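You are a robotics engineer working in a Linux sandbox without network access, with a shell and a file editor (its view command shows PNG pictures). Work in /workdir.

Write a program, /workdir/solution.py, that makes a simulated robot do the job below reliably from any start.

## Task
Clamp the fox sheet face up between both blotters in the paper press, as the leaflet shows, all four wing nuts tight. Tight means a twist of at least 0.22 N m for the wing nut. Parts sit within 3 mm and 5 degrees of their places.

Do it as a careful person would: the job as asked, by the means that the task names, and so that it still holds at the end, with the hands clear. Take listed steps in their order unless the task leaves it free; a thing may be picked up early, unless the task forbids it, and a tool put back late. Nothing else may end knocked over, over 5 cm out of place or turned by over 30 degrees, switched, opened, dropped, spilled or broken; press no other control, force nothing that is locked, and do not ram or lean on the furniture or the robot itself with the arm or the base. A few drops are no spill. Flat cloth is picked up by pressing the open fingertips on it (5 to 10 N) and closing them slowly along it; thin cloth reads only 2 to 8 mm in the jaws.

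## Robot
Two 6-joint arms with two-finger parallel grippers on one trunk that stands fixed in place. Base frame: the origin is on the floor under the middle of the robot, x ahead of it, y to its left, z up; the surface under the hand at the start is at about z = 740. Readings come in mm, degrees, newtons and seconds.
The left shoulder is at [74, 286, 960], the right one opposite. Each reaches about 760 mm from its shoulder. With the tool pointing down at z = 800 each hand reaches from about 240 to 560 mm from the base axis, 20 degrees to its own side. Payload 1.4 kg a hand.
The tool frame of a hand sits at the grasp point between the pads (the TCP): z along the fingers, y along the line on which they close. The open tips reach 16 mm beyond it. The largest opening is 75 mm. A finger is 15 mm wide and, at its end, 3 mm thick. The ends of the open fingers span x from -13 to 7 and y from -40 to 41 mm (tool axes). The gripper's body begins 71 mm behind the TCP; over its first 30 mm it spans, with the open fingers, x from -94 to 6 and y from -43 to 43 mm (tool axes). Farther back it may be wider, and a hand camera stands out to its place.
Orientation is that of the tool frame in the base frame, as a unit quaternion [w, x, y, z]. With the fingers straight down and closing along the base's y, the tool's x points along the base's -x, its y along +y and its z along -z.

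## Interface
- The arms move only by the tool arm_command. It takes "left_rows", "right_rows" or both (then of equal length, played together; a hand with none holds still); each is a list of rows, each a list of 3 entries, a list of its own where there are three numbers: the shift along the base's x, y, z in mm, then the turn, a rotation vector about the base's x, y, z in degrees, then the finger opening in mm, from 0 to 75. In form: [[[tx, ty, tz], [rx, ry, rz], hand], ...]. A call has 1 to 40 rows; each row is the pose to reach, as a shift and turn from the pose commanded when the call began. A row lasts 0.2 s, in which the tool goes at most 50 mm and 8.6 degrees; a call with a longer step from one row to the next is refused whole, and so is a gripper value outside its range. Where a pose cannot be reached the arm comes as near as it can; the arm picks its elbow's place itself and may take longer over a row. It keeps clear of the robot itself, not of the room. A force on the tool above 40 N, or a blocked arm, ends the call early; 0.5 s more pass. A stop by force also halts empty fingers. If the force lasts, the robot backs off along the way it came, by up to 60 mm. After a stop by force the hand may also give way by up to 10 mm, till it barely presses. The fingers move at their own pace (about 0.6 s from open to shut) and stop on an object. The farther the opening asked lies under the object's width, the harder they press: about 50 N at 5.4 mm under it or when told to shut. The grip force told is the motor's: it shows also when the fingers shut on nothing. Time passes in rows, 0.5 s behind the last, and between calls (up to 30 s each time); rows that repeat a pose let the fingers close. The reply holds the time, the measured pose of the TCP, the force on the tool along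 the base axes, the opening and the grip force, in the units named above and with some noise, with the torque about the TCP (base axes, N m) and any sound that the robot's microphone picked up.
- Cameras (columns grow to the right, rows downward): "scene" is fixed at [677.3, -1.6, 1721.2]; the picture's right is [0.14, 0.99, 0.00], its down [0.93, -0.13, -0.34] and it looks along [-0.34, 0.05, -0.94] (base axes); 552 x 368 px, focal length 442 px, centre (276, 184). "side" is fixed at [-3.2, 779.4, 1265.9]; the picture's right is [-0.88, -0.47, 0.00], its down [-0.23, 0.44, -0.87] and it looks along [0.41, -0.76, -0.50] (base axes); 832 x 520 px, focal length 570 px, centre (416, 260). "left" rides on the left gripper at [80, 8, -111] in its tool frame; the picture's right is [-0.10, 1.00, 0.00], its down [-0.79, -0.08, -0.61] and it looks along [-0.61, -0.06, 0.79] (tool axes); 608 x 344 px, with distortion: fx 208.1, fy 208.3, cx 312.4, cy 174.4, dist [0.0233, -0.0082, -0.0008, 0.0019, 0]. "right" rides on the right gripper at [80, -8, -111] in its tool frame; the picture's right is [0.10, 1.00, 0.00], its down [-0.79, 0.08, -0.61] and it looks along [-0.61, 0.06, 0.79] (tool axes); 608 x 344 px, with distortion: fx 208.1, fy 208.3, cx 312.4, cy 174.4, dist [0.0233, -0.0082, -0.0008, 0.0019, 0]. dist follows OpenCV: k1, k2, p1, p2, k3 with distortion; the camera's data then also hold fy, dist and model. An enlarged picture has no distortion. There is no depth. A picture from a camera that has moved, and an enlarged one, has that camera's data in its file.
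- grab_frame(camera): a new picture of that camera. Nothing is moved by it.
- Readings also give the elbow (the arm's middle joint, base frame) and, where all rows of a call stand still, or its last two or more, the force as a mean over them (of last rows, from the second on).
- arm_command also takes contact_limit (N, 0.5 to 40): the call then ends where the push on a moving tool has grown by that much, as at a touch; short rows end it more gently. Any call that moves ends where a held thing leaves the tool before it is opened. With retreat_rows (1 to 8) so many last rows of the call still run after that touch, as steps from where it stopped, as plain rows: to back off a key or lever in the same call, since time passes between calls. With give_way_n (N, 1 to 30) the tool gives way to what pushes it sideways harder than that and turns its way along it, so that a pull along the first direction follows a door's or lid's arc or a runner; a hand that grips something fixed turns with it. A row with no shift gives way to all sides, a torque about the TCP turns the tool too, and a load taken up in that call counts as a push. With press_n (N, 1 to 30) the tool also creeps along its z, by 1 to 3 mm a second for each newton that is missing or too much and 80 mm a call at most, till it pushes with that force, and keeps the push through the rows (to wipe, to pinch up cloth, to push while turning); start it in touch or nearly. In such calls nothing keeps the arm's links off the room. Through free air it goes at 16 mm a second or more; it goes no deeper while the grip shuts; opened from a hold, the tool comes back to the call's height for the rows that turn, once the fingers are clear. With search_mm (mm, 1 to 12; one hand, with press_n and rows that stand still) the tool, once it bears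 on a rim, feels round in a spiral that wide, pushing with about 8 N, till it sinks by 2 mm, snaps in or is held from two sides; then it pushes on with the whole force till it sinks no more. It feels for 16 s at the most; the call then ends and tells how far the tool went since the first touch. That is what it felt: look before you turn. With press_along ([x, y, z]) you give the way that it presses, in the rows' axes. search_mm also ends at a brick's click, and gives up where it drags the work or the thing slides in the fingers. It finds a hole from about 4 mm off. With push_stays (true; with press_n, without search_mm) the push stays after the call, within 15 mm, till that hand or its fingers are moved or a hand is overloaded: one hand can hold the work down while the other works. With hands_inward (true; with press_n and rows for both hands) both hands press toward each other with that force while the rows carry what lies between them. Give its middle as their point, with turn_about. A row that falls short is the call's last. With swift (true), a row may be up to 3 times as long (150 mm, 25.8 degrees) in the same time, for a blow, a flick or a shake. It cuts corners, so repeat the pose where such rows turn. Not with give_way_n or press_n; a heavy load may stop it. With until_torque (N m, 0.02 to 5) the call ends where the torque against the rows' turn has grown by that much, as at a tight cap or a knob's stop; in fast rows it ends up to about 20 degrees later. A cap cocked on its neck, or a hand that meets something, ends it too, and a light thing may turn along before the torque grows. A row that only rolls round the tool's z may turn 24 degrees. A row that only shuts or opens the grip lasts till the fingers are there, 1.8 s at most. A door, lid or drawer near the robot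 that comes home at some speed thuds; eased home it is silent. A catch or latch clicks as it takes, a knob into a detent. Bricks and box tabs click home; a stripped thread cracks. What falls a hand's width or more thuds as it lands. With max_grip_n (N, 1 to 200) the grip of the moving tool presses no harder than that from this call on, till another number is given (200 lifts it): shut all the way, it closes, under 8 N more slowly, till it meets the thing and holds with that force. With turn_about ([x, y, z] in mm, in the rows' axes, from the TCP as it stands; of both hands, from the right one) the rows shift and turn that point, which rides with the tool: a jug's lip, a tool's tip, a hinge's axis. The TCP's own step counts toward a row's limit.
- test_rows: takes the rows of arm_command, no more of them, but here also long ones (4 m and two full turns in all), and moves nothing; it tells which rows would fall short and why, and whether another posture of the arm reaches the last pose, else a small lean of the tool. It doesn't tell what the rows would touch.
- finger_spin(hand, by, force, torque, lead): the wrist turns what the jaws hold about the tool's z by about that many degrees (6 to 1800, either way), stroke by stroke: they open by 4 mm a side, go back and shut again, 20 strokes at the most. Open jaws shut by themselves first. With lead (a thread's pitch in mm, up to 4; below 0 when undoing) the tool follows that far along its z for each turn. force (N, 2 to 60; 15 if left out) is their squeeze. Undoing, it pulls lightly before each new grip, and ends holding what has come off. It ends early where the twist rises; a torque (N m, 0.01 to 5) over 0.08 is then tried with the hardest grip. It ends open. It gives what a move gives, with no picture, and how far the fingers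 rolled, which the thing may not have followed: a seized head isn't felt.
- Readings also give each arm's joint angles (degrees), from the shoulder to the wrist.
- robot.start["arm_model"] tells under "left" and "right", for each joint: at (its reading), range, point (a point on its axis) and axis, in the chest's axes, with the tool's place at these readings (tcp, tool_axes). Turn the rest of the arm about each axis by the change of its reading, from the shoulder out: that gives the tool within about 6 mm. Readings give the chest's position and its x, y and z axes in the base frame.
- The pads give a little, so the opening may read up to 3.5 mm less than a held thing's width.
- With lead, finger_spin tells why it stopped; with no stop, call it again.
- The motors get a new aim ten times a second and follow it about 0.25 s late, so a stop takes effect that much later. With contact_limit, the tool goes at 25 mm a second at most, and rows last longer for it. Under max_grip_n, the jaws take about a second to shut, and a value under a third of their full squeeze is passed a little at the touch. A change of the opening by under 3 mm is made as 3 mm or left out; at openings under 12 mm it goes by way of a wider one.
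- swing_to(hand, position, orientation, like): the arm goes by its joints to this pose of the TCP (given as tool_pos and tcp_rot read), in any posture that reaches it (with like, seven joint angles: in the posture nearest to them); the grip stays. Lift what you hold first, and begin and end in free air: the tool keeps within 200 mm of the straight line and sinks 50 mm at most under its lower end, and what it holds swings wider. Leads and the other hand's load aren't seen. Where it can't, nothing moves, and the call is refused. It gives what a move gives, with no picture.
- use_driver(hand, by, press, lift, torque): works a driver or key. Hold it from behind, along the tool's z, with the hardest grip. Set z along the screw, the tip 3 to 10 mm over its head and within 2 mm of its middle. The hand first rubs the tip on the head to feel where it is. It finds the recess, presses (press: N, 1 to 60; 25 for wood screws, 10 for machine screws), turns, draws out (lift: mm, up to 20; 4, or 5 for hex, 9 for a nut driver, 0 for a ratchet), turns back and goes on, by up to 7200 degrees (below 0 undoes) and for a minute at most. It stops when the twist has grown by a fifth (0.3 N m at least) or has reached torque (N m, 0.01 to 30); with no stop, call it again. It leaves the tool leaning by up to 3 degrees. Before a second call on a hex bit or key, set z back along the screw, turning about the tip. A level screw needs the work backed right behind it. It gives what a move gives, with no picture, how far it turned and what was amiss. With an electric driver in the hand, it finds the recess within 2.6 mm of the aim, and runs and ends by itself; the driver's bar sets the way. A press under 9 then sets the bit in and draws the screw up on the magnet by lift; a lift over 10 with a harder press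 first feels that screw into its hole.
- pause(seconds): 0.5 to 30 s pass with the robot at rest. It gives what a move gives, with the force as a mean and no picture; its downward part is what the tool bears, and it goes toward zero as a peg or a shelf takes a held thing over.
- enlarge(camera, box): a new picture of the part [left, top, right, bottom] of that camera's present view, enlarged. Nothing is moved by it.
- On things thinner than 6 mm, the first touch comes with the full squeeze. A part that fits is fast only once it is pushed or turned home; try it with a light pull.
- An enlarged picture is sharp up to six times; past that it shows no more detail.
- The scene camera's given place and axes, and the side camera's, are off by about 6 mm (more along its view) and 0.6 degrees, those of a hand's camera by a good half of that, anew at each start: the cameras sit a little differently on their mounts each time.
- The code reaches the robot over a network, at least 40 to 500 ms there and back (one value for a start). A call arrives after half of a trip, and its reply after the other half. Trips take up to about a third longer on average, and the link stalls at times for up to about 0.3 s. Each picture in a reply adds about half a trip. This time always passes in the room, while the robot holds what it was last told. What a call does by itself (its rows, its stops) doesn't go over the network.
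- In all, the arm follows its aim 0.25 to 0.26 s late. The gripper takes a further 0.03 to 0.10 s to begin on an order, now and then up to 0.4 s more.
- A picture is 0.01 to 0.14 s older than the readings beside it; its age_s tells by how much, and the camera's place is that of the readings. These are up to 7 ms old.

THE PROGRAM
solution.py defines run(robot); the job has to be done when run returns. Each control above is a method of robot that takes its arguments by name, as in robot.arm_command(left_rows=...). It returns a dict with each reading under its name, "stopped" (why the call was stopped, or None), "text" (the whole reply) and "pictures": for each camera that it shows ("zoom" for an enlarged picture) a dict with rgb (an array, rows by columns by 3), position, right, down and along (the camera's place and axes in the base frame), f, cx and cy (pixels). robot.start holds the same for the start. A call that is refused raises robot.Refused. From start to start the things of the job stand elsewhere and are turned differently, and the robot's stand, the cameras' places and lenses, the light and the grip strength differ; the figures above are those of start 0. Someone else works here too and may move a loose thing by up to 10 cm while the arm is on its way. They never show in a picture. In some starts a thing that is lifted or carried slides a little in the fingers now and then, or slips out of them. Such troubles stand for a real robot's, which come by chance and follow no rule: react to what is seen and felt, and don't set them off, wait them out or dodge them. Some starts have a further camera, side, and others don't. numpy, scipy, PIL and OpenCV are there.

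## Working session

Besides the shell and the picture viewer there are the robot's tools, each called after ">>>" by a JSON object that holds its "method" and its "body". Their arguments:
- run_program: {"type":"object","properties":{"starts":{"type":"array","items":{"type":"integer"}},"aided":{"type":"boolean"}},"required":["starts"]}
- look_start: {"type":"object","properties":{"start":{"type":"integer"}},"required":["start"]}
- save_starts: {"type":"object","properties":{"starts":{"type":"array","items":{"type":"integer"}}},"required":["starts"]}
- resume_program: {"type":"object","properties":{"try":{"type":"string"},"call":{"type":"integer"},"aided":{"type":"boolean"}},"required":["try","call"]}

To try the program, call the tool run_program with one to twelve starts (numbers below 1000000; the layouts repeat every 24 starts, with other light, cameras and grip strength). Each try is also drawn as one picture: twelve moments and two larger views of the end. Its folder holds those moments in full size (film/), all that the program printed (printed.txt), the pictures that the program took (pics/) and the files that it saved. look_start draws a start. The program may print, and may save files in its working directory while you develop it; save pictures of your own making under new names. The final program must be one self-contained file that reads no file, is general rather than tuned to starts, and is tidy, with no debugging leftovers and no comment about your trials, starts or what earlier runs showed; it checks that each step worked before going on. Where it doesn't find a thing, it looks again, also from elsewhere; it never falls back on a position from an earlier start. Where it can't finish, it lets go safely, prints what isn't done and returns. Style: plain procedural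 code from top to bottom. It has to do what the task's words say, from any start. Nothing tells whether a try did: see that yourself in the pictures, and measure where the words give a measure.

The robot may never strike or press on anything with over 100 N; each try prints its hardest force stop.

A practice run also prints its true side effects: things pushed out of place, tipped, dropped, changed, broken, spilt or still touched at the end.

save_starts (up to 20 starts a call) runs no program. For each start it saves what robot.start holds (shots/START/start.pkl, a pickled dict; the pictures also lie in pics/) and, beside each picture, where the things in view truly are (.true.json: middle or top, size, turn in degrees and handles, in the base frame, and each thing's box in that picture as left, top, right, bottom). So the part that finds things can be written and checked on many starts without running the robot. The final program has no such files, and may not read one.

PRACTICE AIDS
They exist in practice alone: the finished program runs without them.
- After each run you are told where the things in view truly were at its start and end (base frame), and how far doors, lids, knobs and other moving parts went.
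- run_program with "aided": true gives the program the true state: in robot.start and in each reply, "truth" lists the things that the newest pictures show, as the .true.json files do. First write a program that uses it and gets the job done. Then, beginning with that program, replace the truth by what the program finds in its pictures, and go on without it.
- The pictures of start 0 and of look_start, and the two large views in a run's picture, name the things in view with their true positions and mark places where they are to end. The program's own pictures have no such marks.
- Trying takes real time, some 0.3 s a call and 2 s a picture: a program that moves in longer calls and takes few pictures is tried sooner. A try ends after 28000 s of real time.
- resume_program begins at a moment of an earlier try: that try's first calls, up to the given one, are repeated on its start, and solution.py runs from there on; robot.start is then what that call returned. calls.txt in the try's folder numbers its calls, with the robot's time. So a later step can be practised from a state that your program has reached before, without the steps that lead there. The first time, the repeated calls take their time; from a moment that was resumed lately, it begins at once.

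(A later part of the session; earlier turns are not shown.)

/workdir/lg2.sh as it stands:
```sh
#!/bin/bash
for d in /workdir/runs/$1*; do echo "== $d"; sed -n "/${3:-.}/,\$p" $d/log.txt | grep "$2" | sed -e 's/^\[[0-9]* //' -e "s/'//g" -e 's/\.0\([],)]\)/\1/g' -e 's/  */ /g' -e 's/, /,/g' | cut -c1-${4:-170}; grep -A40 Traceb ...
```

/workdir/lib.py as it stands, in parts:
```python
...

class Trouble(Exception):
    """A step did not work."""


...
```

>>> {"method": "run_program", "body": {"starts": [0,3,6,12,5,18,21,23,11,14], "aided": true}}

```text
start 0: the program ran to its end; ended at 2524 s after 1359 calls; force stops 0; side effects: none; picture: runs/041_start0/film.png
truly, at the start (base frame, mm): press base middle [503.0, 34.0, 776.0], turned -87.0 degrees; blotter middle [483.0, -158.0, 815.0], turned 90.0 degrees; fox sheet middle [483.0, -111.0, 805.0], turned -90.0 degrees; blotter middle [483.0, -208.0, 815.0], turned 90.0 degrees; press plate middle [469.0, 273.0, 767.0], turned -3.0 degrees; spacer washer middle [349.0, 74.0, 752.0], turned 48.0 degrees; spacer washer middle [344.0, 22.0, 752.0], turned -143.0 degrees; spacer washer middle [281.0, 168.0, 752.0], turned 123.0 degrees; spacer washer middle [295.0, 432.0, 752.0], turned 133.0 degrees; wing nut middle [342.0, -73.0, 756.0], turned 87.0 degrees; wing nut middle [326.0, -122.0, 758.0], turned 175.0 degrees; wing nut middle [326.0, -184.0, 758.0], turned -170.0 degrees; wing nut middle [326.0, -246.0, 758.0], turned -155.0 degrees; press drawing board middle [438.0, 100.0, 744.0], turned -90.0 degrees; sheet holder middle [483.0, -160.0, 762.0], turned -90.0 degrees
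truly, at the end (base frame, mm): press base middle [514.0, 29.0, 775.0], turned -86.0 degrees; blotter middle [514.0, 29.0, 770.0], turned -86.0 degrees; fox sheet middle [514.0, 29.0, 771.0], turned -86.0 degrees; blotter middle [513.0, 28.0, 773.0], turned -85.0 degrees; press plate middle [514.0, 28.0, 793.0], turned -86.0 degrees; spacer washer middle [607.0, 109.0, 789.0], turned 28.0 degrees; spacer washer middle [412.0, 97.0, 791.0], turned -24.0 degrees; spacer washer middle [420.0, -53.0, 791.0], turned 109.0 degrees; spacer washer middle [616.0, -40.0, 789.0], turned 85.0 degrees; wing nut middle [411.0, 97.0, 805.0], turned -154.0 degrees; wing nut middle [607.0, 110.0, 803.0], turned -122.0 degrees; wing nut middle [617.0, -40.0, 803.0], turned -117.0 degrees; wing nut middle [421.0, -52.0, 805.0], turned -65.0 degrees; folded shirt middle [403.0, -645.0, 771.0], turned -89.0 degrees; folded shirt middle [413.0, -641.0, 750.0], turned -91.0 degrees
The press is loaded and its four nuts are tight.

start 3: the program ran to its end; ended at 1677 s after 889 calls; force stops 0; side effects: none; picture: runs/041_start3/film.png
truly, at the start (base frame, mm): press base middle [558.0, 150.0, 776.0], turned -90.0 degrees; blotter middle [583.0, -108.0, 815.0], turned 90.0 degrees; fox sheet middle [583.0, -61.0, 805.0], turned -90.0 degrees; blotter middle [583.0, -158.0, 815.0], turned 90.0 degrees; press plate middle [597.0, 409.0, 767.0], turned -86.0 degrees; spacer washer middle [384.0, 523.0, 752.0], turned -89.0 degrees; spacer washer middle [381.0, 188.0, 752.0], turned 137.0 degrees; spacer washer middle [374.0, 273.0, 750.0], turned 17.0 degrees; spacer washer middle [536.0, 539.0, 752.0], turned 101.0 degrees; wing nut middle [426.0,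 -10.0, 758.0], turned 160.0 degrees; wing nut middle [438.0, -86.0, 756.0], turned 70.0 degrees; wing nut middle [441.0, -143.0, 756.0], turned -55.0 degrees; wing nut middle [426.0, -196.0, 758.0], turned -155.0 degrees; folded shirt middle [503.0, -595.0, 771.0], turned -89.0 degrees; folded shirt middle [513.0, -591.0, 750.0], turned -91.0 degrees
truly, at the end (base frame, mm): press base middle [428.0, 257.0, 775.0], turned -89.0 degrees; blotter middle [428.0, 259.0, 770.0], turned -91.0 degrees; fox sheet middle [427.0, 259.0, 771.0], turned -90.0 degrees; blotter middle [428.0, 257.0, 773.0], turned -90.0 degrees; press plate middle [429.0, 258.0, 793.0], turned -89.0 degrees; spacer washer middle [329.0, 332.0, 788.0], turned -132.0 degrees; spacer washer middle [331.0, 182.0, 788.0], turned 129.0 degrees; spacer washer middle [525.0, 333.0, 791.0], turned 28.0 degrees; spacer washer middle [527.0, 183.0, 791.0], turned 72.0 degrees; wing nut middle [525.0, 333.0, 806.0], turned 51.0 degrees; wing nut middle [331.0, 181.0, 804.0], turned -94.0 degrees; wing nut middle [390.0, -168.0, 755.0], turned -4.0 degrees; wing nut middle [329.0, 331.0, 804.0], turned -179.0 degrees
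Not done: putting on the nuts, tightening the nuts, sliding the press back to its place (a part is not where it was seen).

start 6: the program ran to its end; ended at 2446 s after 1291 calls; force stops 0; side effects: none; picture: runs/041_start6/film.png
truly, at the start (base frame, mm): press base middle [508.0, 0.0, 776.0], turned -90.0 degrees; blotter middle [533.0, -258.0, 815.0], turned 90.0 degrees; fox sheet middle [533.0, -211.0, 805.0], turned -90.0 degrees; blotter middle [533.0, -308.0, 815.0], turned 90.0 degrees; press plate middle [523.0, 255.0, 767.0], turned -90.0 degrees; spacer washer middle [344.0, 128.0, 752.0], turned 7.0 degrees; spacer washer middle [440.0, 132.0, 752.0], turned 25.0 degrees; spacer washer middle [504.0, 379.0, 752.0], turned -63.0 degrees; spacer washer middle [360.0, 392.0, 752.0], turned -139.0 degrees; wing nut middle [394.0, -150.0, 756.0], turned -165.0 degrees; wing nut middle [376.0, -222.0, 758.0], turned 175.0 degrees; wing nut middle [376.0, -284.0, 758.0], turned -170.0 degrees; wing nut middle [376.0, -346.0, 758.0], turned -155.0 degrees; sheet holder middle [533.0, -260.0, 762.0], turned -90.0 degrees; press drawing board middle [488.0, 0.0, 744.0], turned -90.0 degrees
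truly, at the end (base frame, mm): press base middle [499.0, -4.0, 776.0], turned -92.0 degrees; blotter middle [499.0, -4.0, 771.0], turned -91.0 degrees; fox sheet middle [496.0, -4.0, 772.0], turned -92.0 degrees; blotter middle [499.0, -5.0, 774.0], turned -91.0 degrees; press plate middle [499.0, -4.0, 794.0], turned -92.0 degrees; spacer washer middle [400.0, -75.0, 791.0], turned -25.0 degrees; spacer washer middle [403.0, 74.0, 791.0], turned -95.0 degrees; spacer washer middle [599.0, 68.0, 791.0], turned -67.0 degrees; spacer washer middle [595.0, -81.0, 791.0], turned -179.0 degrees; wing nut middle [600.0, 68.0, 805.0], turned -123.0 degrees; wing nut middle [404.0, 74.0, 805.0], turned -109.0 degrees; wing nut middle [595.0, -82.0, 805.0], turned -148.0 degrees; wing nut middle [399.0, -76.0, 805.0], turned 124.0 degrees
The press is loaded and its four nuts are tight.

start 12: the program ran to its end; ended at 1694 s after 1043 calls; force stops 0; side effects: none; picture: runs/041_start12/film.png
truly, at the start (base frame, mm): press base middle [458.0, 200.0, 776.0], turned -90.0 degrees; blotter middle [483.0, -58.0, 815.0], turned 90.0 degrees; fox sheet middle [483.0, -11.0, 805.0], turned -90.0 degrees; blotter middle [483.0, -108.0, 815.0], turned 90.0 degrees; press plate middle [478.0, 549.0, 767.0], turned 30.0 degrees; spacer washer middle [532.0, 332.0, 752.0], turned -164.0 degrees; spacer washer middle [422.0, 333.0, 752.0], turned 34.0 degrees; spacer washer middle [311.0, 481.0, 752.0], turned 90.0 degrees; spacer washer middle [282.0, 570.0, 752.0], turned -98.0 degrees; wing nut middle [326.0, 40.0, 758.0], turned 160.0 degrees; wing nut middle [326.0, -22.0, 758.0], turned 175.0 degrees; wing nut middle [326.0, -84.0, 758.0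], turned -170.0 degrees; wing nut middle [333.0, -152.0, 756.0], turned 136.0 degrees; press drawing board middle [438.0, 200.0, 744.0], turned -90.0 degrees; sheet holder middle [483.0, -60.0, 762.0], turned -90.0 degrees; leaflet middle [740.0, 233.0, 873.0], turned -89.0 degrees
truly, at the end (base frame, mm): press base middle [463.0, 207.0, 776.0], turned -92.0 degrees; blotter middle [464.0, 207.0, 771.0], turned -93.0 degrees; fox sheet middle [463.0, 207.0, 772.0], turned -92.0 degrees; blotter middle [462.0, 206.0, 774.0], turned -93.0 degrees; press plate middle [462.0, 206.0, 794.0], turned 88.0 degrees; spacer washer middle [563.0, 278.0, 791.0], turned 109.0 degrees; spacer washer middle [363.0, 135.0, 791.0], turned -78.0 degrees; spacer washer middle [368.0, 285.0, 791.0], turned 42.0 degrees; spacer washer middle [558.0, 128.0, 791.0], turned -167.0 degrees; wing nut middle [367.0, 285.0, 805.0], turned -146.0 degrees; wing nut middle [362.0, 135.0, 805.0], turned 164.0 degrees; wing nut middle [563.0, 279.0, 805.0], turned -99.0 degrees; wing nut middle [558.0, 129.0, 805.0], turned 68.0 degrees; folded shirt middle [403.0, -545.0, 771.0], turned -89.0 degrees; folded shirt middle [413.0, -540.0, 750.0], turned -91.0 degrees
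The press is loaded and its four nuts are tight.

start 5: the program ran to its end; ended at 1697 s after 1330 calls; force stops 0; side effects: none; picture: runs/041_start5/film.png
truly, at the start (base frame, mm): press base middle [560.0, 167.0, 776.0], turned -91.0 degrees; blotter middle [583.0, -58.0, 815.0], turned 90.0 degrees; fox sheet middle [583.0, -11.0, 805.0], turned -90.0 degrees; blotter middle [583.0, -108.0, 815.0], turned 90.0 degrees; press plate middle [584.0, 480.0, 767.0], turned -96.0 degrees; spacer washer middle [385.0, 338.0, 752.0], turned 45.0 degrees; spacer washer middle [393.0, 550.0, 752.0], turned -98.0 degrees; spacer washer middle [392.0, 230.0, 752.0], turned 52.0 degrees; spacer washer middle [422.0, 598.0, 750.0], turned 114.0 degrees; wing nut middle [426.0, 40.0, 758.0], turned 160.0 degrees; wing nut middle [426.0, -22.0, 758.0], turned 175.0 degrees; wing nut middle [426.0, -84.0, 758.0], turned -170.0 degrees; wing nut middle [426.0, -146.0, 758.0], turned -155.0 degrees; folded shirt middle [503.0, -544.0, 771.0], turned -89.0 degrees; folded shirt middle [513.0, -540.0, 750.0], turned -91.0 degrees; press drawing board middle [538.0, 200.0, 744.0], turned -90.0 degrees
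truly, at the end (base frame, mm): press base middle [428.0, 265.0, 775.0], turned -87.0 degrees; blotter middle [428.0, 265.0, 770.0], turned -88.0 degrees; fox sheet middle [429.0, 265.0, 771.0], turned -88.0 degrees; blotter middle [429.0, 265.0, 773.0], turned -88.0 degrees; press plate middle [428.0, 265.0, 793.0], turned -87.0 degrees; spacer washer middle [326.0, 334.0, 788.0], turned 22.0 degrees; spacer washer middle [520.0, 346.0, 791.0], turned -149.0 degrees; spacer washer middle [333.0, 185.0, 788.0], turned 27.0 degrees; spacer washer middle [529.0, 196.0, 791.0], turned 12.0 degrees; wing nut middle [334.0, 185.0, 805.0], turned 37.0 degrees; wing nut middle [521.0, 346.0, 806.0], turned 154.0 degrees; wing nut middle [325.0, 334.0, 809.0], turned 103.0 degrees; wing nut middle [407.0, 412.0, 758.0], turned -160.0 degrees
Not done: putting on the nuts, tightening the nuts, sliding the press back to its place (a stud is not where it was seen).

start 18: the program ran to its end; ended at 1556 s after 1172 calls; force stops 0; side effects: none; picture: runs/041_start18/film.png
truly, at the start (base frame, mm): press base middle [508.0, 150.0, 776.0], turned -90.0 degrees; blotter middle [533.0, -108.0, 815.0], turned 90.0 degrees; fox sheet middle [533.0, -61.0, 805.0], turned -90.0 degrees; blotter middle [533.0, -158.0, 815.0], turned 90.0 degrees; press plate middle [523.0, 405.0, 767.0], turned -90.0 degrees; spacer washer middle [342.0, 367.0, 752.0], turned -121.0 degrees; spacer washer middle [503.0, 537.0, 752.0], turned 112.0 degrees; spacer washer middle [324.0, 220.0, 750.0], turned -84.0 degrees; spacer washer middle [393.0, 529.0, 752.0], turned -25.0 degrees; wing nut middle [378.0, 5.0, 756.0], turned 72.0 degrees; wing nut middle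 [376.0, -72.0, 758.0], turned 175.0 degrees; wing nut middle [376.0, -134.0, 758.0], turned -170.0 degrees; wing nut middle [376.0, -196.0, 758.0], turned -155.0 degrees; folded shirt middle [453.0, -595.0, 771.0], turned -89.0 degrees; folded shirt middle [463.0, -590.0, 750.0], turned -91.0 degrees; sheet holder middle [533.0, -110.0, 762.0], turned -90.0 degrees
truly, at the end (base frame, mm): press base middle [394.0, 215.0, 775.0], turned -84.0 degrees; blotter middle [394.0, 214.0, 770.0], turned -86.0 degrees; fox sheet middle [395.0, 213.0, 771.0], turned -84.0 degrees; blotter middle [395.0, 214.0, 773.0], turned -91.0 degrees; press plate middle [394.0, 215.0, 793.0], turned -85.0 degrees; spacer washer middle [483.0, 299.0, 791.0], turned -138.0 degrees; spacer washer middle [304.0, 130.0, 789.0], turned 40.0 degrees; spacer washer middle [498.0, 150.0, 791.0], turned -43.0 degrees; spacer washer middle [289.0, 279.0, 788.0], turned -83.0 degrees; wing nut middle [288.0, 279.0, 809.0], turned 87.0 degrees; wing nut middle [483.0, 299.0, 806.0], turned -84.0 degrees; wing nut middle [389.0, 364.0, 758.0], turned -170.0 degrees; wing nut middle [303.0, 130.0, 804.0], turned -91.0 degrees
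Not done: putting on the nuts, tightening the nuts, sliding the press back to its place (a stud is not where it was seen).

start 21: the program ran to its end; ended at 2277 s after 1229 calls; force stops 0; side effects: none; picture: runs/041_start21/film.png
truly, at the start (base frame, mm): press base middle [558.0, 50.0, 776.0], turned -90.0 degrees; blotter middle [583.0, -208.0, 815.0], turned 90.0 degrees; fox sheet middle [583.0, -161.0, 805.0], turned -90.0 degrees; blotter middle [583.0, -258.0, 815.0], turned 90.0 degrees; press plate middle [540.0, 258.0, 767.0], turned 92.0 degrees; spacer washer middle [469.0, 449.0, 750.0], turned -118.0 degrees; spacer washer middle [396.0, 437.0, 752.0], turned 159.0 degrees; spacer washer middle [397.0, 74.0, 752.0], turned 99.0 degrees; spacer washer middle [530.0, 449.0, 750.0], turned -57.0 degrees; wing nut middle [426.0, -110.0, 758.0], turned 160.0 degrees; wing nut middle [425.0, -189.0, 756.0], turned 91.0 degrees; wing nut middle [426.0, -234.0, 758.0], turned -170.0 degrees; wing nut middle [426.0, -296.0, 758.0], turned -155.0 degrees; press drawing board middle [538.0, 50.0, 744.0], turned -90.0 degrees; sheet holder middle [583.0, -210.0, 762.0], turned -90.0 degrees
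truly, at the end (base frame, mm): press base middle [562.0, 50.0, 775.0], turned -94.0 degrees; blotter middle [561.0, 51.0, 770.0], turned -93.0 degrees; fox sheet middle [563.0, 50.0, 771.0], turned -93.0 degrees; blotter middle [562.0, 51.0, 773.0], turned -94.0 degrees; press plate middle [561.0, 51.0, 793.0], turned 86.0 degrees; spacer washer middle [663.0, 118.0, 791.0], turned 156.0 degrees; spacer washer middle [458.0, -18.0, 789.0], turned 67.0 degrees; spacer washer middle [469.0, 132.0, 789.0], turned -172.0 degrees; spacer washer middle [654.0, -32.0, 791.0], turned -176.0 degrees; wing nut middle [664.0, 118.0, 805.0], turned -155.0 degrees; wing nut middle [469.0, 131.0, 803.0], turned 149.0 degrees; wing nut middle [459.0, -18.0, 803.0], turned -132.0 degrees; wing nut middle [654.0, -31.0, 805.0], turned -121.0 degrees
The press is loaded and its four nuts are tight.

start 23: the program ran to its end; ended at 1734 s after 987 calls; force stops 0; side effects: none; picture: runs/041_start23/film.png
truly, at the start (base frame, mm): press base middle [532.0, 166.0, 776.0], turned 75.0 degrees; blotter middle [583.0, -108.0, 815.0], turned 90.0 degrees; fox sheet middle [583.0, -61.0, 805.0], turned -90.0 degrees; blotter middle [583.0, -158.0, 815.0], turned 90.0 degrees; press plate middle [573.0, 405.0, 767.0], turned -90.0 degrees; spacer washer middle [392.0, 496.0, 752.0], turned 5.0 degrees; spacer washer middle [461.0, 531.0, 752.0], turned -157.0 degrees; spacer washer middle [405.0, 366.0, 752.0], turned -55.0 degrees; spacer washer middle [417.0, 419.0, 752.0], turned 179.0 degrees; wing nut middle [426.0, -10.0, 758.0], turned 160.0 degrees; wing nut middle [426.0, -72.0, 758.0], turned 175.0 degrees; wing nut middle [426.0, -134.0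, 758.0], turned -170.0 degrees; wing nut middle [442.0, -212.0, 756.0], turned 35.0 degrees; press drawing board middle [538.0, 150.0, 744.0], turned -90.0 degrees; folded shirt middle [503.0, -594.0, 771.0], turned -89.0 degrees; folded shirt middle [513.0, -590.0, 750.0], turned -91.0 degrees
truly, at the end (base frame, mm): press base middle [424.0, 258.0, 775.0], turned 82.0 degrees; blotter middle [424.0, 258.0, 770.0], turned -98.0 degrees; fox sheet middle [424.0, 257.0, 771.0], turned -98.0 degrees; blotter middle [425.0, 258.0, 773.0], turned -99.0 degrees; press plate middle [424.0, 258.0, 793.0], turned -98.0 degrees; spacer washer middle [531.0, 318.0, 791.0], turned -20.0 degrees; spacer washer middle [337.0, 345.0, 788.0], turned -175.0 degrees; spacer washer middle [317.0, 196.0, 788.0], turned -87.0 degrees; spacer washer middle [511.0, 170.0, 791.0], turned 121.0 degrees; wing nut middle [317.0, 196.0, 803.0], turned -100.0 degrees; wing nut middle [531.0, 319.0, 807.0], turned -79.0 degrees; wing nut middle [511.0, 170.0, 806.0], turned -169.0 degrees; wing nut middle [425.0, -225.0, 755.0], turned 109.0 degrees
Not done: putting on the nuts, tightening the nuts, sliding the press back to its place (a part is not where it was seen).

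start 11: the program ran to its end; ended at 881 s after 558 calls; force stops 0; side effects: none; picture: runs/041_start11/film.png
truly, at the start (base frame, mm): press base middle [458.0, 0.0, 776.0], turned -90.0 degrees; blotter middle [483.0, -258.0, 815.0], turned 90.0 degrees; fox sheet middle [483.0, -211.0, 805.0], turned -90.0 degrees; blotter middle [483.0, -308.0, 815.0], turned 90.0 degrees; press plate middle [470.0, 355.0, 767.0], turned 163.0 degrees; spacer washer middle [340.0, 150.0, 752.0], turned 110.0 degrees; spacer washer middle [274.0, 48.0, 750.0], turned -38.0 degrees; spacer washer middle [497.0, 171.0, 752.0], turned 154.0 degrees; spacer washer middle [273.0, 106.0, 750.0], turned 154.0 degrees; wing nut middle [326.0, -160.0, 758.0], turned 160.0 degrees; wing nut middle [326.0, -222.0, 758.0], turned 175.0 degrees; wing nut middle [320.0, -295.0, 756.0], turned -64.0 degrees; wing nut middle [326.0, -346.0, 758.0], turned -155.0 degrees; sheet holder middle [483.0, -260.0, 762.0], turned -90.0 degrees; press drawing board middle [438.0, 0.0, 744.0], turned -90.0 degrees
truly, at the end (base frame, mm): press base middle [458.0, 0.0, 776.0], turned -90.0 degrees; blotter middle [458.0, -1.0, 771.0], turned -89.0 degrees; fox sheet middle [459.0, 0.0, 772.0], turned -90.0 degrees; blotter middle [458.0, 0.0, 774.0], turned -89.0 degrees; press plate middle [459.0, -1.0, 794.0], turned 90.0 degrees; spacer washer middle [359.0, 75.0, 791.0], turned 74.0 degrees; spacer washer middle [273.0, 48.0, 749.0], turned -31.0 degrees; spacer washer middle [361.0, -76.0, 791.0], turned 119.0 degrees; spacer washer middle [273.0, 105.0, 749.0], turned 153.0 degrees; wing nut middle [326.0, -160.0, 758.0], turned 160.0 degrees; wing nut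 middle [326.0, -222.0, 758.0], turned 175.0 degrees; wing nut middle [321.0, -297.0, 756.0], turned -63.0 degrees; wing nut middle [326.0, -346.0, 758.0], turned -155.0 degrees
Not done: putting on the washers, putting on the nuts, tightening the nuts, sliding the press back to its place (a part is not where it was seen).

start 14: the program ran to its end; ended at 2120 s after 1148 calls; force stops 0; side effects: none; picture: runs/041_start14/film.png
truly, at the start (base frame, mm): press base middle [508.0, 0.0, 776.0], turned -90.0 degrees; blotter middle [533.0, -258.0, 815.0], turned 90.0 degrees; fox sheet middle [533.0, -211.0, 805.0], turned -90.0 degrees; blotter middle [533.0, -308.0, 815.0], turned 90.0 degrees; press plate middle [549.0, 335.0, 767.0], turned -2.0 degrees; spacer washer middle [329.0, 111.0, 752.0], turned -10.0 degrees; spacer washer middle [392.0, 127.0, 752.0], turned -15.0 degrees; spacer washer middle [446.0, 125.0, 752.0], turned 70.0 degrees; spacer washer middle [371.0, 316.0, 752.0], turned -23.0 degrees; wing nut middle [376.0, -160.0, 758.0], turned 160.0 degrees; wing nut middle [354.0, -243.0, 756.0], turned 154.0 degrees; wing nut middle [376.0, -284.0, 758.0], turned -170.0 degrees; wing nut middle [376.0, -346.0, 758.0], turned -155.0 degrees; sheet holder middle [533.0, -260.0, 762.0], turned -90.0 degrees; press drawing board middle [488.0, 0.0, 744.0], turned -90.0 degrees
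truly, at the end (base frame, mm): press base middle [501.0, -2.0, 776.0], turned -91.0 degrees; blotter middle [502.0, -1.0, 771.0], turned -93.0 degrees; fox sheet middle [501.0, 1.0, 772.0], turned -93.0 degrees; blotter middle [502.0, -2.0, 774.0], turned -94.0 degrees; press plate middle [502.0, -2.0, 794.0], turned -92.0 degrees; spacer washer middle [401.0, -74.0, 791.0], turned -27.0 degrees; spacer washer middle [405.0, 76.0, 791.0], turned -129.0 degrees; spacer washer middle [597.0, -80.0, 791.0], turned -24.0 degrees; spacer washer middle [601.0, 70.0, 791.0], turned -22.0 degrees; wing nut middle [601.0, 71.0, 805.0], turned 90.0 degrees; wing nut middle [405.0, 76.0, 805.0], turned -126.0 degrees; wing nut middle [597.0, -79.0, 805.0], turned -32.0 degrees; wing nut middle [401.0, -74.0, 805.0], turned -42.0 degrees
The press is loaded and its four nuts are tight.
```

```bash
cd /workdir && ./lg2.sh 041 'TROUBLE\|TOW\|SLIDE\|PROBE\|heard\|left the' . 420 | sed -e 's/Trouble(//' | uniq -f1 -c | cut -c5-
```

```text
  1 == /workdir/runs/041_start0
  1 #333] TOW left 1 [-110. 105. 0.] [-115.42 97.42 0. 0. 0. -4.33] 12.00
  1 #379] TROUBLE put_washers a washer does not go on its stud)
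  1 #637] >> arm_command stopped in row 1 (right hand): the held thing left the tool; the commanded pose is now the measured one
  1 #637] TROUBLE put_nuts the arm was stopped: stopped in row 1 (right hand): the held thing left the tool; the commanded pose is now the measured one)
  4 #816] TROUBLE put_nuts a nut does not take the thread)
  1 #1317] PROBE 2 [(-0,0.1),(0.5,0.22),(1.6,0.19),(2.6,0.22),(4,0.2),(5.2,0.16),(6.5,0.14),(8,0.12),(9,0.1),(10.1,0.13),(11.7,0.1),(13.1,0.02),(14.2,0.03),(15.7,0.04),(16.8,-0.03),(18.1,-0.01),(19.1,0),(20.5,-0.05),(21.4,0.05),(22.3,0.09),(22.6,0.19),(23.2,0.32),(23.8,0.4),(24.4,0.48),(25.4,0.55),(26.3,0.62)]
  1 #1320] PROBE went -174.02
  1 #1321] SLIDE left [ 0.5 0. -0.87] [120.71 -99.83 0. 0. 0. 6.48]
  1 #1339] SLIDE left [ 0.5 0. -0.87] [-12.48 5.87 0. 0. 0. -0.09]
  1 == /workdir/runs/041_start11
  3 #209] TROUBLE put_washers a washer does not go on its stud)
  1 #426] TROUBLE put_washers the fingers did not get down beside the part)
  1 #457] TROUBLE put_washers a part is not where it was seen)
  2 #491] TROUBLE put_washers the fingers did not get down beside the part)
  1 #557] TROUBLE put_washers a part is not where it was seen)
  1 == /workdir/runs/041_start12
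  1 #285] TOW left 1 [-40. 30. 0.] [-39.97 30.04 0. 0. 0. 0.03] 12.00
  1 #311] TROUBLE put_washers the fingers did not get down beside the part)
  3 #334] TROUBLE put_washers a part is not where it was seen)
  1 #404] TROUBLE put_washers the fingers did not get down beside the part)
  2 #427] TROUBLE put_washers a part is not where it was seen)
  1 #1022] PROBE 2 [(0.2,0.05),(0.3,0.13),(1.2,0.2),(2.6,0.22),(3.6,0.18),(5,0.14),(6.2,0.09),(7.1,0.14),(8.7,0.12),(9.6,0.06),(10.9,0.05),(12.2,0.02),(13.4,0.06),(14.8,-0.04),(15.7,0),(16.8,0.03),(17.4,0.13),(17.6,0.25),(17.7,0.4),(18.2,0.59),(18.9,0.63)]
  1 #1025] PROBE went 3.11
  1 #1026] SLIDE left [ 0.09 0. -1. ] [ 30.5 -25.12 0. 0. 0. -1.39]
  1 == /workdir/runs/041_start14
  1 #299] TROUBLE put_washers a washer does not go on its stud)
  1 #413] TOW left 1 [-80. 165. 0.] [-99.02 145.32 0. 0. 0. -12.73] 12.00
  1 #1110] PROBE 2 [(-0,0.09),(0.5,0.2),(2,0.17),(3,0.21),(4,0.18),(5,0.15),(6.7,0.12),(7.9,0.12),(9.3,0.09),(10.8,0.07),(12.1,0.06),(13.3,0.05),(14.7,0.06),(15.8,-0.03),(17.2,-0.04),(18.4,0.02),(19.4,0.05),(20,0.1),(20.7,0.17),(21.3,0.32),(22,0.36),(23.1,0.36),(24.5,0.36),(25.5,0.38),(26.8,0.42),(27.8,0.45),(28.9,0.46),(29.8,0.46),(30.8,0.45)]
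  1 #1113] PROBE went 8.81
  1 #1114] SLIDE left [ 0.57 0. -0.82] [ 100.82 -130.71 0. 0. 0. 15.6 ]
  1 #1136] SLIDE left [ 0.57 0. -0.82] [ 0.24 -8.66 0. 0. 0. 7.07]
  1 == /workdir/runs/041_start18
  1 #236] TROUBLE put_washers a washer does not go on its stud)
  1 #373] TOW left 1 [-110. 45. 0.] [-104.13 53.71 0. 0. 0. 4.88] 12.00
  1 #628] TROUBLE put_nuts a nut does not take the thread)
  2 #722] TROUBLE put_nuts a stud is not where it was seen)
  1 #845] TROUBLE put_nuts no hand can move a loose part to a better place)
  4 #910] TROUBLE put_nuts a stud is not where it was seen)
  1 == /workdir/runs/041_start21
  1 #278] TROUBLE lay_plate the plate is not where it was seen)
  2 #372] TROUBLE put_washers a washer does not go on its stud)
  1 #482] TOW left 1 [-100. 180. 0.] [-118.6 160.24 0. 0. 0. -12.62] 12.00
  1 #1204] PROBE 2 [(0.1,0.09),(1.1,0.13),(2.3,0.16),(3.6,0.13),(5,0.14),(5.7,0.09),(7.6,0.12),(8.7,0.06),(9.8,0.05),(11.3,0.05),(12.4,-0.02),(14,-0.02),(15.2,-0.02),(16.2,-0.02),(17.5,0.02),(18.4,-0.01),(19.1,0.1),(19.8,0.21),(20.1,0.36),(20.5,0.51),(20.9,0.61)]
  1 #1207] PROBE went 0.44
  1 #1208] SLIDE left [ 0.64 0. -0.77] [ 127.7 -157.03 0. 0. 0. 13.27]
  1 == /workdir/runs/041_start23
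  1 #64] TROUBLE stack_sheets the sheet is not in the hand as it was)
  1 #316] TROUBLE lay_plate the plate does not go on the studs)
  1 #410] TOW left 3 [-110. 75. 0.] [-98.7 84.74 0. 0. 0. 6.93] 12.00
  1 #487] TROUBLE put_washers a washer does not go on its stud)
  1 #858] >> arm_command stopped in row 10 (right hand): the held thing left the tool; the commanded pose is now the measured one
  1 #858] TROUBLE put_nuts the arm was stopped: stopped in row 10 (right hand): the held thing left the tool; the commanded pose is now the measured one)
  7 #878] TROUBLE put_nuts a part is not where it was seen)
  1 == /workdir/runs/041_start3
  1 #307] TOW left 1 [-120. 105. 0.] [-122.52 101.74 0. 0. 0. -1.91] 12.00
  1 #353] TROUBLE put_washers a part is not where it was seen)
  1 #602] TROUBLE put_nuts the fingers did not close on the part as they should)
  1 #667] TROUBLE put_nuts a nut does not take the thread)
  6 #734] TROUBLE put_nuts a part is not where it was seen)
  1 == /workdir/runs/041_start5
  3 #261] TROUBLE put_washers a washer does not go on its stud)
  1 #452] TOW left 1 [-130. 90. 0.] [-128.07 92.53 0. 0. 0. 1.48] 12.00
  1 #497] TROUBLE put_washers a washer does not go on its stud)
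  1 #811] TROUBLE put_nuts a nut does not take the thread)
  7 #896] TROUBLE put_nuts a stud is not where it was seen)
  1 == /workdir/runs/041_start6
  1 #420] TOW left 1 [-90. 165. 0.] [-107.5 146.31 0. 0. 0. -11.91] 12.00
  1 #541] TROUBLE put_nuts a nut does not take the thread)
  1 #659] TROUBLE put_nuts the fingers did not close on the part as they should)
  1 #724] TROUBLE put_nuts a nut does not take the thread)
  1 #1255] PROBE 2 [(0.2,0.09),(1.3,0.11),(1.9,0.18),(3.3,0.12),(5,0.08),(6,0.11),(7.1,0.09),(8.8,0.06),(10.2,0.03),(11.3,0.02),(12.5,-0.05),(13.6,0),(15,-0.03),(16.2,-0.02),(16.8,0.09),(17.4,0.16),(17.6,0.27),(18.4,0.36),(19.6,0.39),(20.6,0.42),(21.7,0.43),(22.9,0.45),(24,0.48),(25.3,0.48),(26.2,0.5),(27.3,0.54),(28.2,0.49),(29.6,0.52),(30.3,0.51)]
  1 #1258] PROBE went 9.28
  1 #1259] SLIDE left [ 0.57 0. -0.82] [ 109.01 -139.9 0. 0. 0. 16.06]
  1 #1279] SLIDE left [ 0.57 0. -0.82] [ 4.81 -6.92 0. 0. 0. 7.49]
```

```bash
cd /workdir && ./lg2.sh 041 'lined\|washer \[\|_hold\|_stud\|settle gave\|WASHER\|does not go on its' 'snapshot plate' 150 | grep -B12 'does not go on its' | grep -v '^--' | head -120
```

```text
#329] washer [ -0.84 0.2 -12.24] [ 0.1 -0.2 0.3]
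#335] 110_stud [ 0.81 -1.26 0.1 ] 0.62
#357] WASHER left [289.35 415.39 752.09] 20 11 3 -31.68
#369] 114_hold [ 3.53 -0.03 13.85] 0.95 [ 3.38 -0.06 14.13] 0.95 0.37 0.94
#369] 115_stud [-0.76 2.26 -0.02] 0.96
#374] settle gave up [-0.8 1.01 -0.68 0.28 0.13 0.07]
#375] 116_hold [ 3.57 -0.04 13.85] 0.95 [ 3.68 -0.03 13.65] 0.96 0.76 0.97
#375] 117_stud [ 0.51 -1.58 0.21] 1.00
#375] lined [0.29 0.47 7.46]
#376] washer [ 2.39 -0. -1.7 ] [-0.1 -0.3 5.4]
#377] washer [ 4.35 -1.37 -0.62] [0.8 0.2 2. ]
#378] washer [ 5.03 -1.22 -0.54] [ 2.2 -1.8 2.5]
#379] TROUBLE put_washers Trouble(a washer does not go on its stud)
#196] 063_hold [ 1.05 -0.01 13.85] 0.98 [ 0.89 -0.03 14.11] 0.98 -0.22 0.98
#196] 064_stud [ 0.85 -3.01 0.14] 0.99
#201] settle gave up [ 0.52 -0.65 -0.43 -0.22 -0.27 0.12]
#202] 065_hold [ 1.09 -0.01 13.85] 1.00 [ 1.1 -0.01 13.83] 1.00 -0.13 1.00
#202] 066_stud [-0.87 0.05 0.18] 0.95
#202] lined [0.24 0.7 7.23]
#204] 067_hold [ 1.07 -0.02 13.85] 1.00 [ 1.1 -0.02 13.81] 1.00 -0.18 1.00
#204] 068_stud [0.08 0.34 0.2 ] 0.92
#204] lined [-0.06 -0.49 7.04]
#205] washer [ 0.73 -0.58 1.51] [ 1. -1. 7.9]
#206] washer [ 0.84 -1.37 2.3 ] [-0.2 0.6 3.9]
#207] washer [ 2.59 -2.62 2.41] [ 0.6 -1.4 4.8]
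#209] TROUBLE put_washers Trouble(a washer does not go on its stud)
#255] 092_hold [ 0.42 0.01 13.85] 0.98 [-0.05 -0.04 14.57] 0.98 -0.14 0.96
#255] 093_stud [-0.65 -3.45 0.11] 0.97
#260] settle gave up [-0.75 0.61 0.22 -0.1 0.22 0.06]
#261] 094_hold [ 0.47 0.02 13.85] 1.00 [ 0.24 -0.01 14.21] 1.00 0.20 1.00
#261] 095_stud [-0.26 -0.36 0.22] 0.93
#261] lined [ 1.04 -0.19 6.56]
#263] 096_hold [ 0.47 0.01 13.85] 1.00 [ 0.23 -0.02 14.23] 1.00 0.10 1.00
#263] 097_stud [0.13 0.05 0.19] 0.94
#263] lined [-0.31 -0.32 7.71]
#264] washer [ 0.44 -1.53 1.86] [0.1 0.5 7.5]
#265] washer [ 1.51 -2.44 2.4 ] [ 1.7 -1.2 3.5]
#267] washer [ 2.29 -4.09 2.32] [ 0.6 -0.9 2.4]
#269] TROUBLE put_washers Trouble(a washer does not go on its stud)
#303] WASHER left [441.66 302.12 752.28] 0 11 2 -52.86
#316] 122_hold [ 2.87 -0.03 13.85] 1.00 [ 2.21 -0.11 14.93] 1.00 0.61 1.00
#316] 123_stud [ 2.03 -0.94 0.07] 0.91
#321] settle gave up [ 0.75 0.43 -0.13 -0.11 -0.02 -0.05]
#322] 124_hold [ 2.93 -0.03 13.85] 0.98 [ 2.63 -0.07 14.35] 0.98 1.01 1.00
#322] 125_stud [-1.46 -0.4 0.19] 0.95
#322] lined [0.67 0.05 6.92]
#323] washer [ 1.2 -1.15 1.71] [ 0.7 -0.8 7.7]
#324] washer [ 2.13 -2.54 1.98] [ 0.2 -0.2 4.6]
#326] washer [ 2.77 -2.63 2.35] [ 0.7 -1.9 3.4]
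#328] TROUBLE put_washers Trouble(a washer does not go on its stud)
#284] lined [ 2.72 -2.22 5.62]
#288] settle gave up [ 0.93 -0.98 0.24 -0.27 -0.25 -0.11]
#289] 084_hold [ 0.89 -0.13 13.85] 0.97 [ 1.31 -0.1 13.25] 0.97 0.38 0.97
#289] 085_stud [-1.8 -0.05 0.22] 1.00
#289] lined [0.78 1.07 6.53]
#293] settle gave up [-1.47 1.44 0.09 0.51 0.09 -0.19]
#294] 086_hold [ 0.89 -0.14 13.85] 0.94 [ 1.27 -0.09 13.3 ] 0.94 0.27 0.94
#294] 087_stud [0.1 0.87 0.25] 1.00
#294] lined [ 1.38 -2.48 6.67]
#295] washer [ 0.73 -2.05 -1.12] [-0.4 1.1 4.1]
#296] washer [ 0.85 -2.61 -0.09] [ 0.4 -1.3 0.8]
#297] washer [ 2.77 -3.59 -0.1 ] [ 1.8 -1.5 1.9]
#299] TROUBLE put_washers Trouble(a washer does not go on its stud)
#222] 068_hold [ 0.8 -0.07 13.85] 0.92 [ 0.72 -0.08 13.99] 0.92 -0.12 0.92
#222] 069_stud [ 1.19 -0.52 0.12] 0.92
#227] settle gave up [ 0.91 -0.47 1.74 -0.24 -0.37 0.1 ]
#228] 070_hold [ 0.85 -0.07 13.85] 0.94 [ 0.86 -0.08 13.83] 0.94 -0.01 0.95
#228] 071_stud [-0.17 -0.39 0.05] 1.00
#228] lined [-0.9 0.95 5.19]
#232] 072_hold [ 0.84 -0.08 13.85] 0.94 [ 0.83 -0.08 13.86] 0.94 0.02 0.94
#232] 073_stud [-0.35 -0.42 0.04] 1.00
#232] lined [0.42 0.26 7.36]
#233] washer [ 2.58 -0.92 -0.3 ] [-0.7 1.7 7.3]
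#234] washer [ 3.05 -1.16 0.23] [ 1.9 -0.3 4.2]
#235] washer [ 3.82 -0.93 0.25] [ 0.6 -0.9 4.1]
#236] TROUBLE put_washers Trouble(a washer does not go on its stud)
#357] lined [0.49 1.19 6.87]
#361] settle gave up [-0.11 -1.14 1.98 -0.34 0.08 -0.11]
#362] 134_hold [ 2.04 -0.09 14.18] 0.93 [ 1.65 -0.14 14.85] 0.93 0.85 0.93
#362] 135_stud [1.01 0.14 0.25] 1.00
#362] lined [-0.93 1.08 4.76]
#366] settle gave up [-1.31 1.34 -1.94 0.26 0.07 -0.13]
#367] 136_hold [ 2.03 -0.11 14.18] 0.90 [ 1.73 -0.15 14.72] 0.90 0.89 0.90
#367] 137_stud [-0.84 0.32 0.23] 0.96
#367] lined [ 2.15 -1.78 8.73]
#368] washer [ 3.25 -2.41 0.64] [-0.1 0.7 8.5]
#369] washer [ 4.72 -3.26 1.5 ] [0.1 0.4 1.4]
#370] washer [ 5.87 -4.52 1.35] [ 0.8 -1.2 2.8]
#372] TROUBLE put_washers Trouble(a washer does not go on its stud)
#401] WASHER left [390.94 306.45 752.19] 0 22 2 -39.32
#412] 156_hold [ 1.12 -0.01 14.2 ] 0.94 [ 0.41 -0.12 15.38] 0.94 0.03 0.92
#412] 157_stud [ 1.76 -2.32 0.18] 0.87
#417] settle gave up [ 0.53 0.58 0.07 0.15 -0.05 -0.15]
#418] 158_hold [ 1.19 -0.04 14.2 ] 0.93 [ 0.83 -0.1 14.78] 0.93 0.03 0.93
#418] 159_stud [-0.05 -0.45 0.28] 1.00
#418] lined [-0.57 -0.17 6.62]
#419] washer [ 3.07 -1.72 1.51] [-1.1 1.5 3.7]
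#420] washer [ 5.76 -3.93 2.12] [0.2 0.3 2.8]
#421] washer [ 6.15 -4.33 2.31] [ 0.5 -1.4 3.7]
#423] TROUBLE put_washers Trouble(a washer does not go on its stud)
#475] 153_stud [ 0.85 -1.13 0.13] 0.97
#475] lined [-1.92 1.32 5.73]
#479] settle gave up [-0.54 0.51 1.06 0.75 0.09 0.04]
#480] 154_hold [ 0.68 -0.05 13.85] 1.00 [ 0.91 -0.01 13.49] 1.00 0.09 1.00
#480] 155_stud [-0.25 -0.61 0.15] 0.98
#480] lined [ 0.81 -0.18 5.8 ]
#483] 156_hold [ 0.68 -0.04 13.84] 0.96 [ 0.85 -0.02 13.58] 0.96 0.05 0.96
#483] 157_stud [-0.03 0.23 0.15] 0.97
#483] lined [-0.03 -0.18 5.73]
#484] washer [ 2.19 -1.31 -0.64] [1.3 1.2 4.8]
#485] washer [ 4.67 -1.01 0.09] [ 0.4 -0.6 2.1]
#486] washer [ 5.32 -1.14 -0.1 ] [ 1.6 -0.7 2.5]
#487] TROUBLE put_washers Trouble(a washer does not go on its stud)
#247] lined [1.17 0.06 7.31]
#251] settle gave up [ 0.57 0.49 0.03 0.46 -0.58 0.55]
#252] 078_hold [ 1.2 -0.06 13.85] 0.94 [ 1.23 -0.06 13.79] 0.94 0.20 0.94
#252] 079_stud [ 0.08 -0.32 0.17] 0.93
#252] lined [-0.85 -0.32 6.79]
#256] settle gave up [ 0.65 -0.08 0.1 0.44 -0.48 0.46]
#257] 080_hold [ 1.2 -0.05 13.85] 0.94 [ 1.26 -0.04 13.75] 0.94 0.16 0.94
```

```bash
cd /workdir && cat > t14.py <<'E'
from off import *
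import sys,glob
def moves(d):
    M=[]
    with open(d+'/moves.pkl','rb') as f:
        while True:
            try:M.append(pickle.load(f))
            except EOFError:break
    return M
if __name__=='__main__':
  for d in sorted(glob.glob('runs/041_*')):
    M=[m for m in moves(d) if m[0]=='left']
    out=[]
    for j in range(6):
        S,E=[],[]
        for a,b in zip(M,M[1:]):
            name,qs,q,held,F,Tq,gap,opt=b
            if len(qs)!=2 or opt or (held and held>50) or (not held and gap<25): continue
            dq=q[j]-a[2][j]
            if abs(dq)>0.04 and abs(F[2])<5: S.append(np.sign(dq));E.append(qs[-1][j]-q[j])
        S,E=np.array(S),np.array(E)
        p,n=E[S>0],E[S<0]
        out.append('%5.2f%+5.2f~%.2f'%((np.median(p)-np.median(n))/2,(np.median(p)+np.median(n))/2,1.48*np.median(np.abs(np.r_[p-np.median(p),n-np.median(n)]))))
    print(d[-7:],len(S),' '.join(out))
E
python3 t14.py
```

```text
_start0 164  0.11+0.02~0.22  0.67-0.49~0.70  0.23+0.67~1.17  0.18-0.30~0.89  0.30-0.47~0.58  0.13+0.03~0.23
start11 44  0.15+0.02~0.21  0.31+0.38~0.65  0.38+0.43~0.86  0.41-0.42~0.75  0.24-0.08~0.22  0.18-0.01~0.42
start12 50  0.16+0.03~0.11  0.19+0.24~0.46  0.07-0.07~0.46  0.20-0.04~0.41  0.27+0.14~0.20  0.12+0.16~0.15
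start14 117  0.12+0.05~0.20  0.38+0.26~0.57  0.22-0.08~0.44  0.14-0.09~0.39  0.23+0.03~0.19  0.17+0.00~0.24
start18 103  0.16+0.17~0.17  0.59-0.07~0.33  0.21-0.14~0.66  0.23+0.02~0.36  0.23+0.02~0.19  0.13-0.09~0.28
start21 117  0.02+0.22~0.18  0.11+0.28~0.29  0.03-0.06~0.30  0.16+0.11~0.36  0.20-0.02~0.18  0.09-0.07~0.19
start23 81  0.06+0.20~0.11  0.45-0.23~0.51  0.17+0.21~0.45  0.17-0.14~0.37  0.24+0.10~0.16  0.07-0.01~0.26
_start3 81  0.07-0.00~0.17  0.33+0.29~0.36  0.14-0.18~0.32  0.24-0.04~0.32  0.20-0.05~0.20  0.07+0.09~0.25
_start5 117  0.10-0.02~0.23  0.24+0.31~0.45  0.09+0.02~0.36  0.13-0.18~0.33  0.20+0.05~0.23 -0.03-0.01~0.16
_start6 93  0.10+0.05~0.14  0.30+0.41~0.40  0.14-0.29~0.40  0.22+0.03~0.28  0.28+0.08~0.19  0.19+0.03~0.21
```

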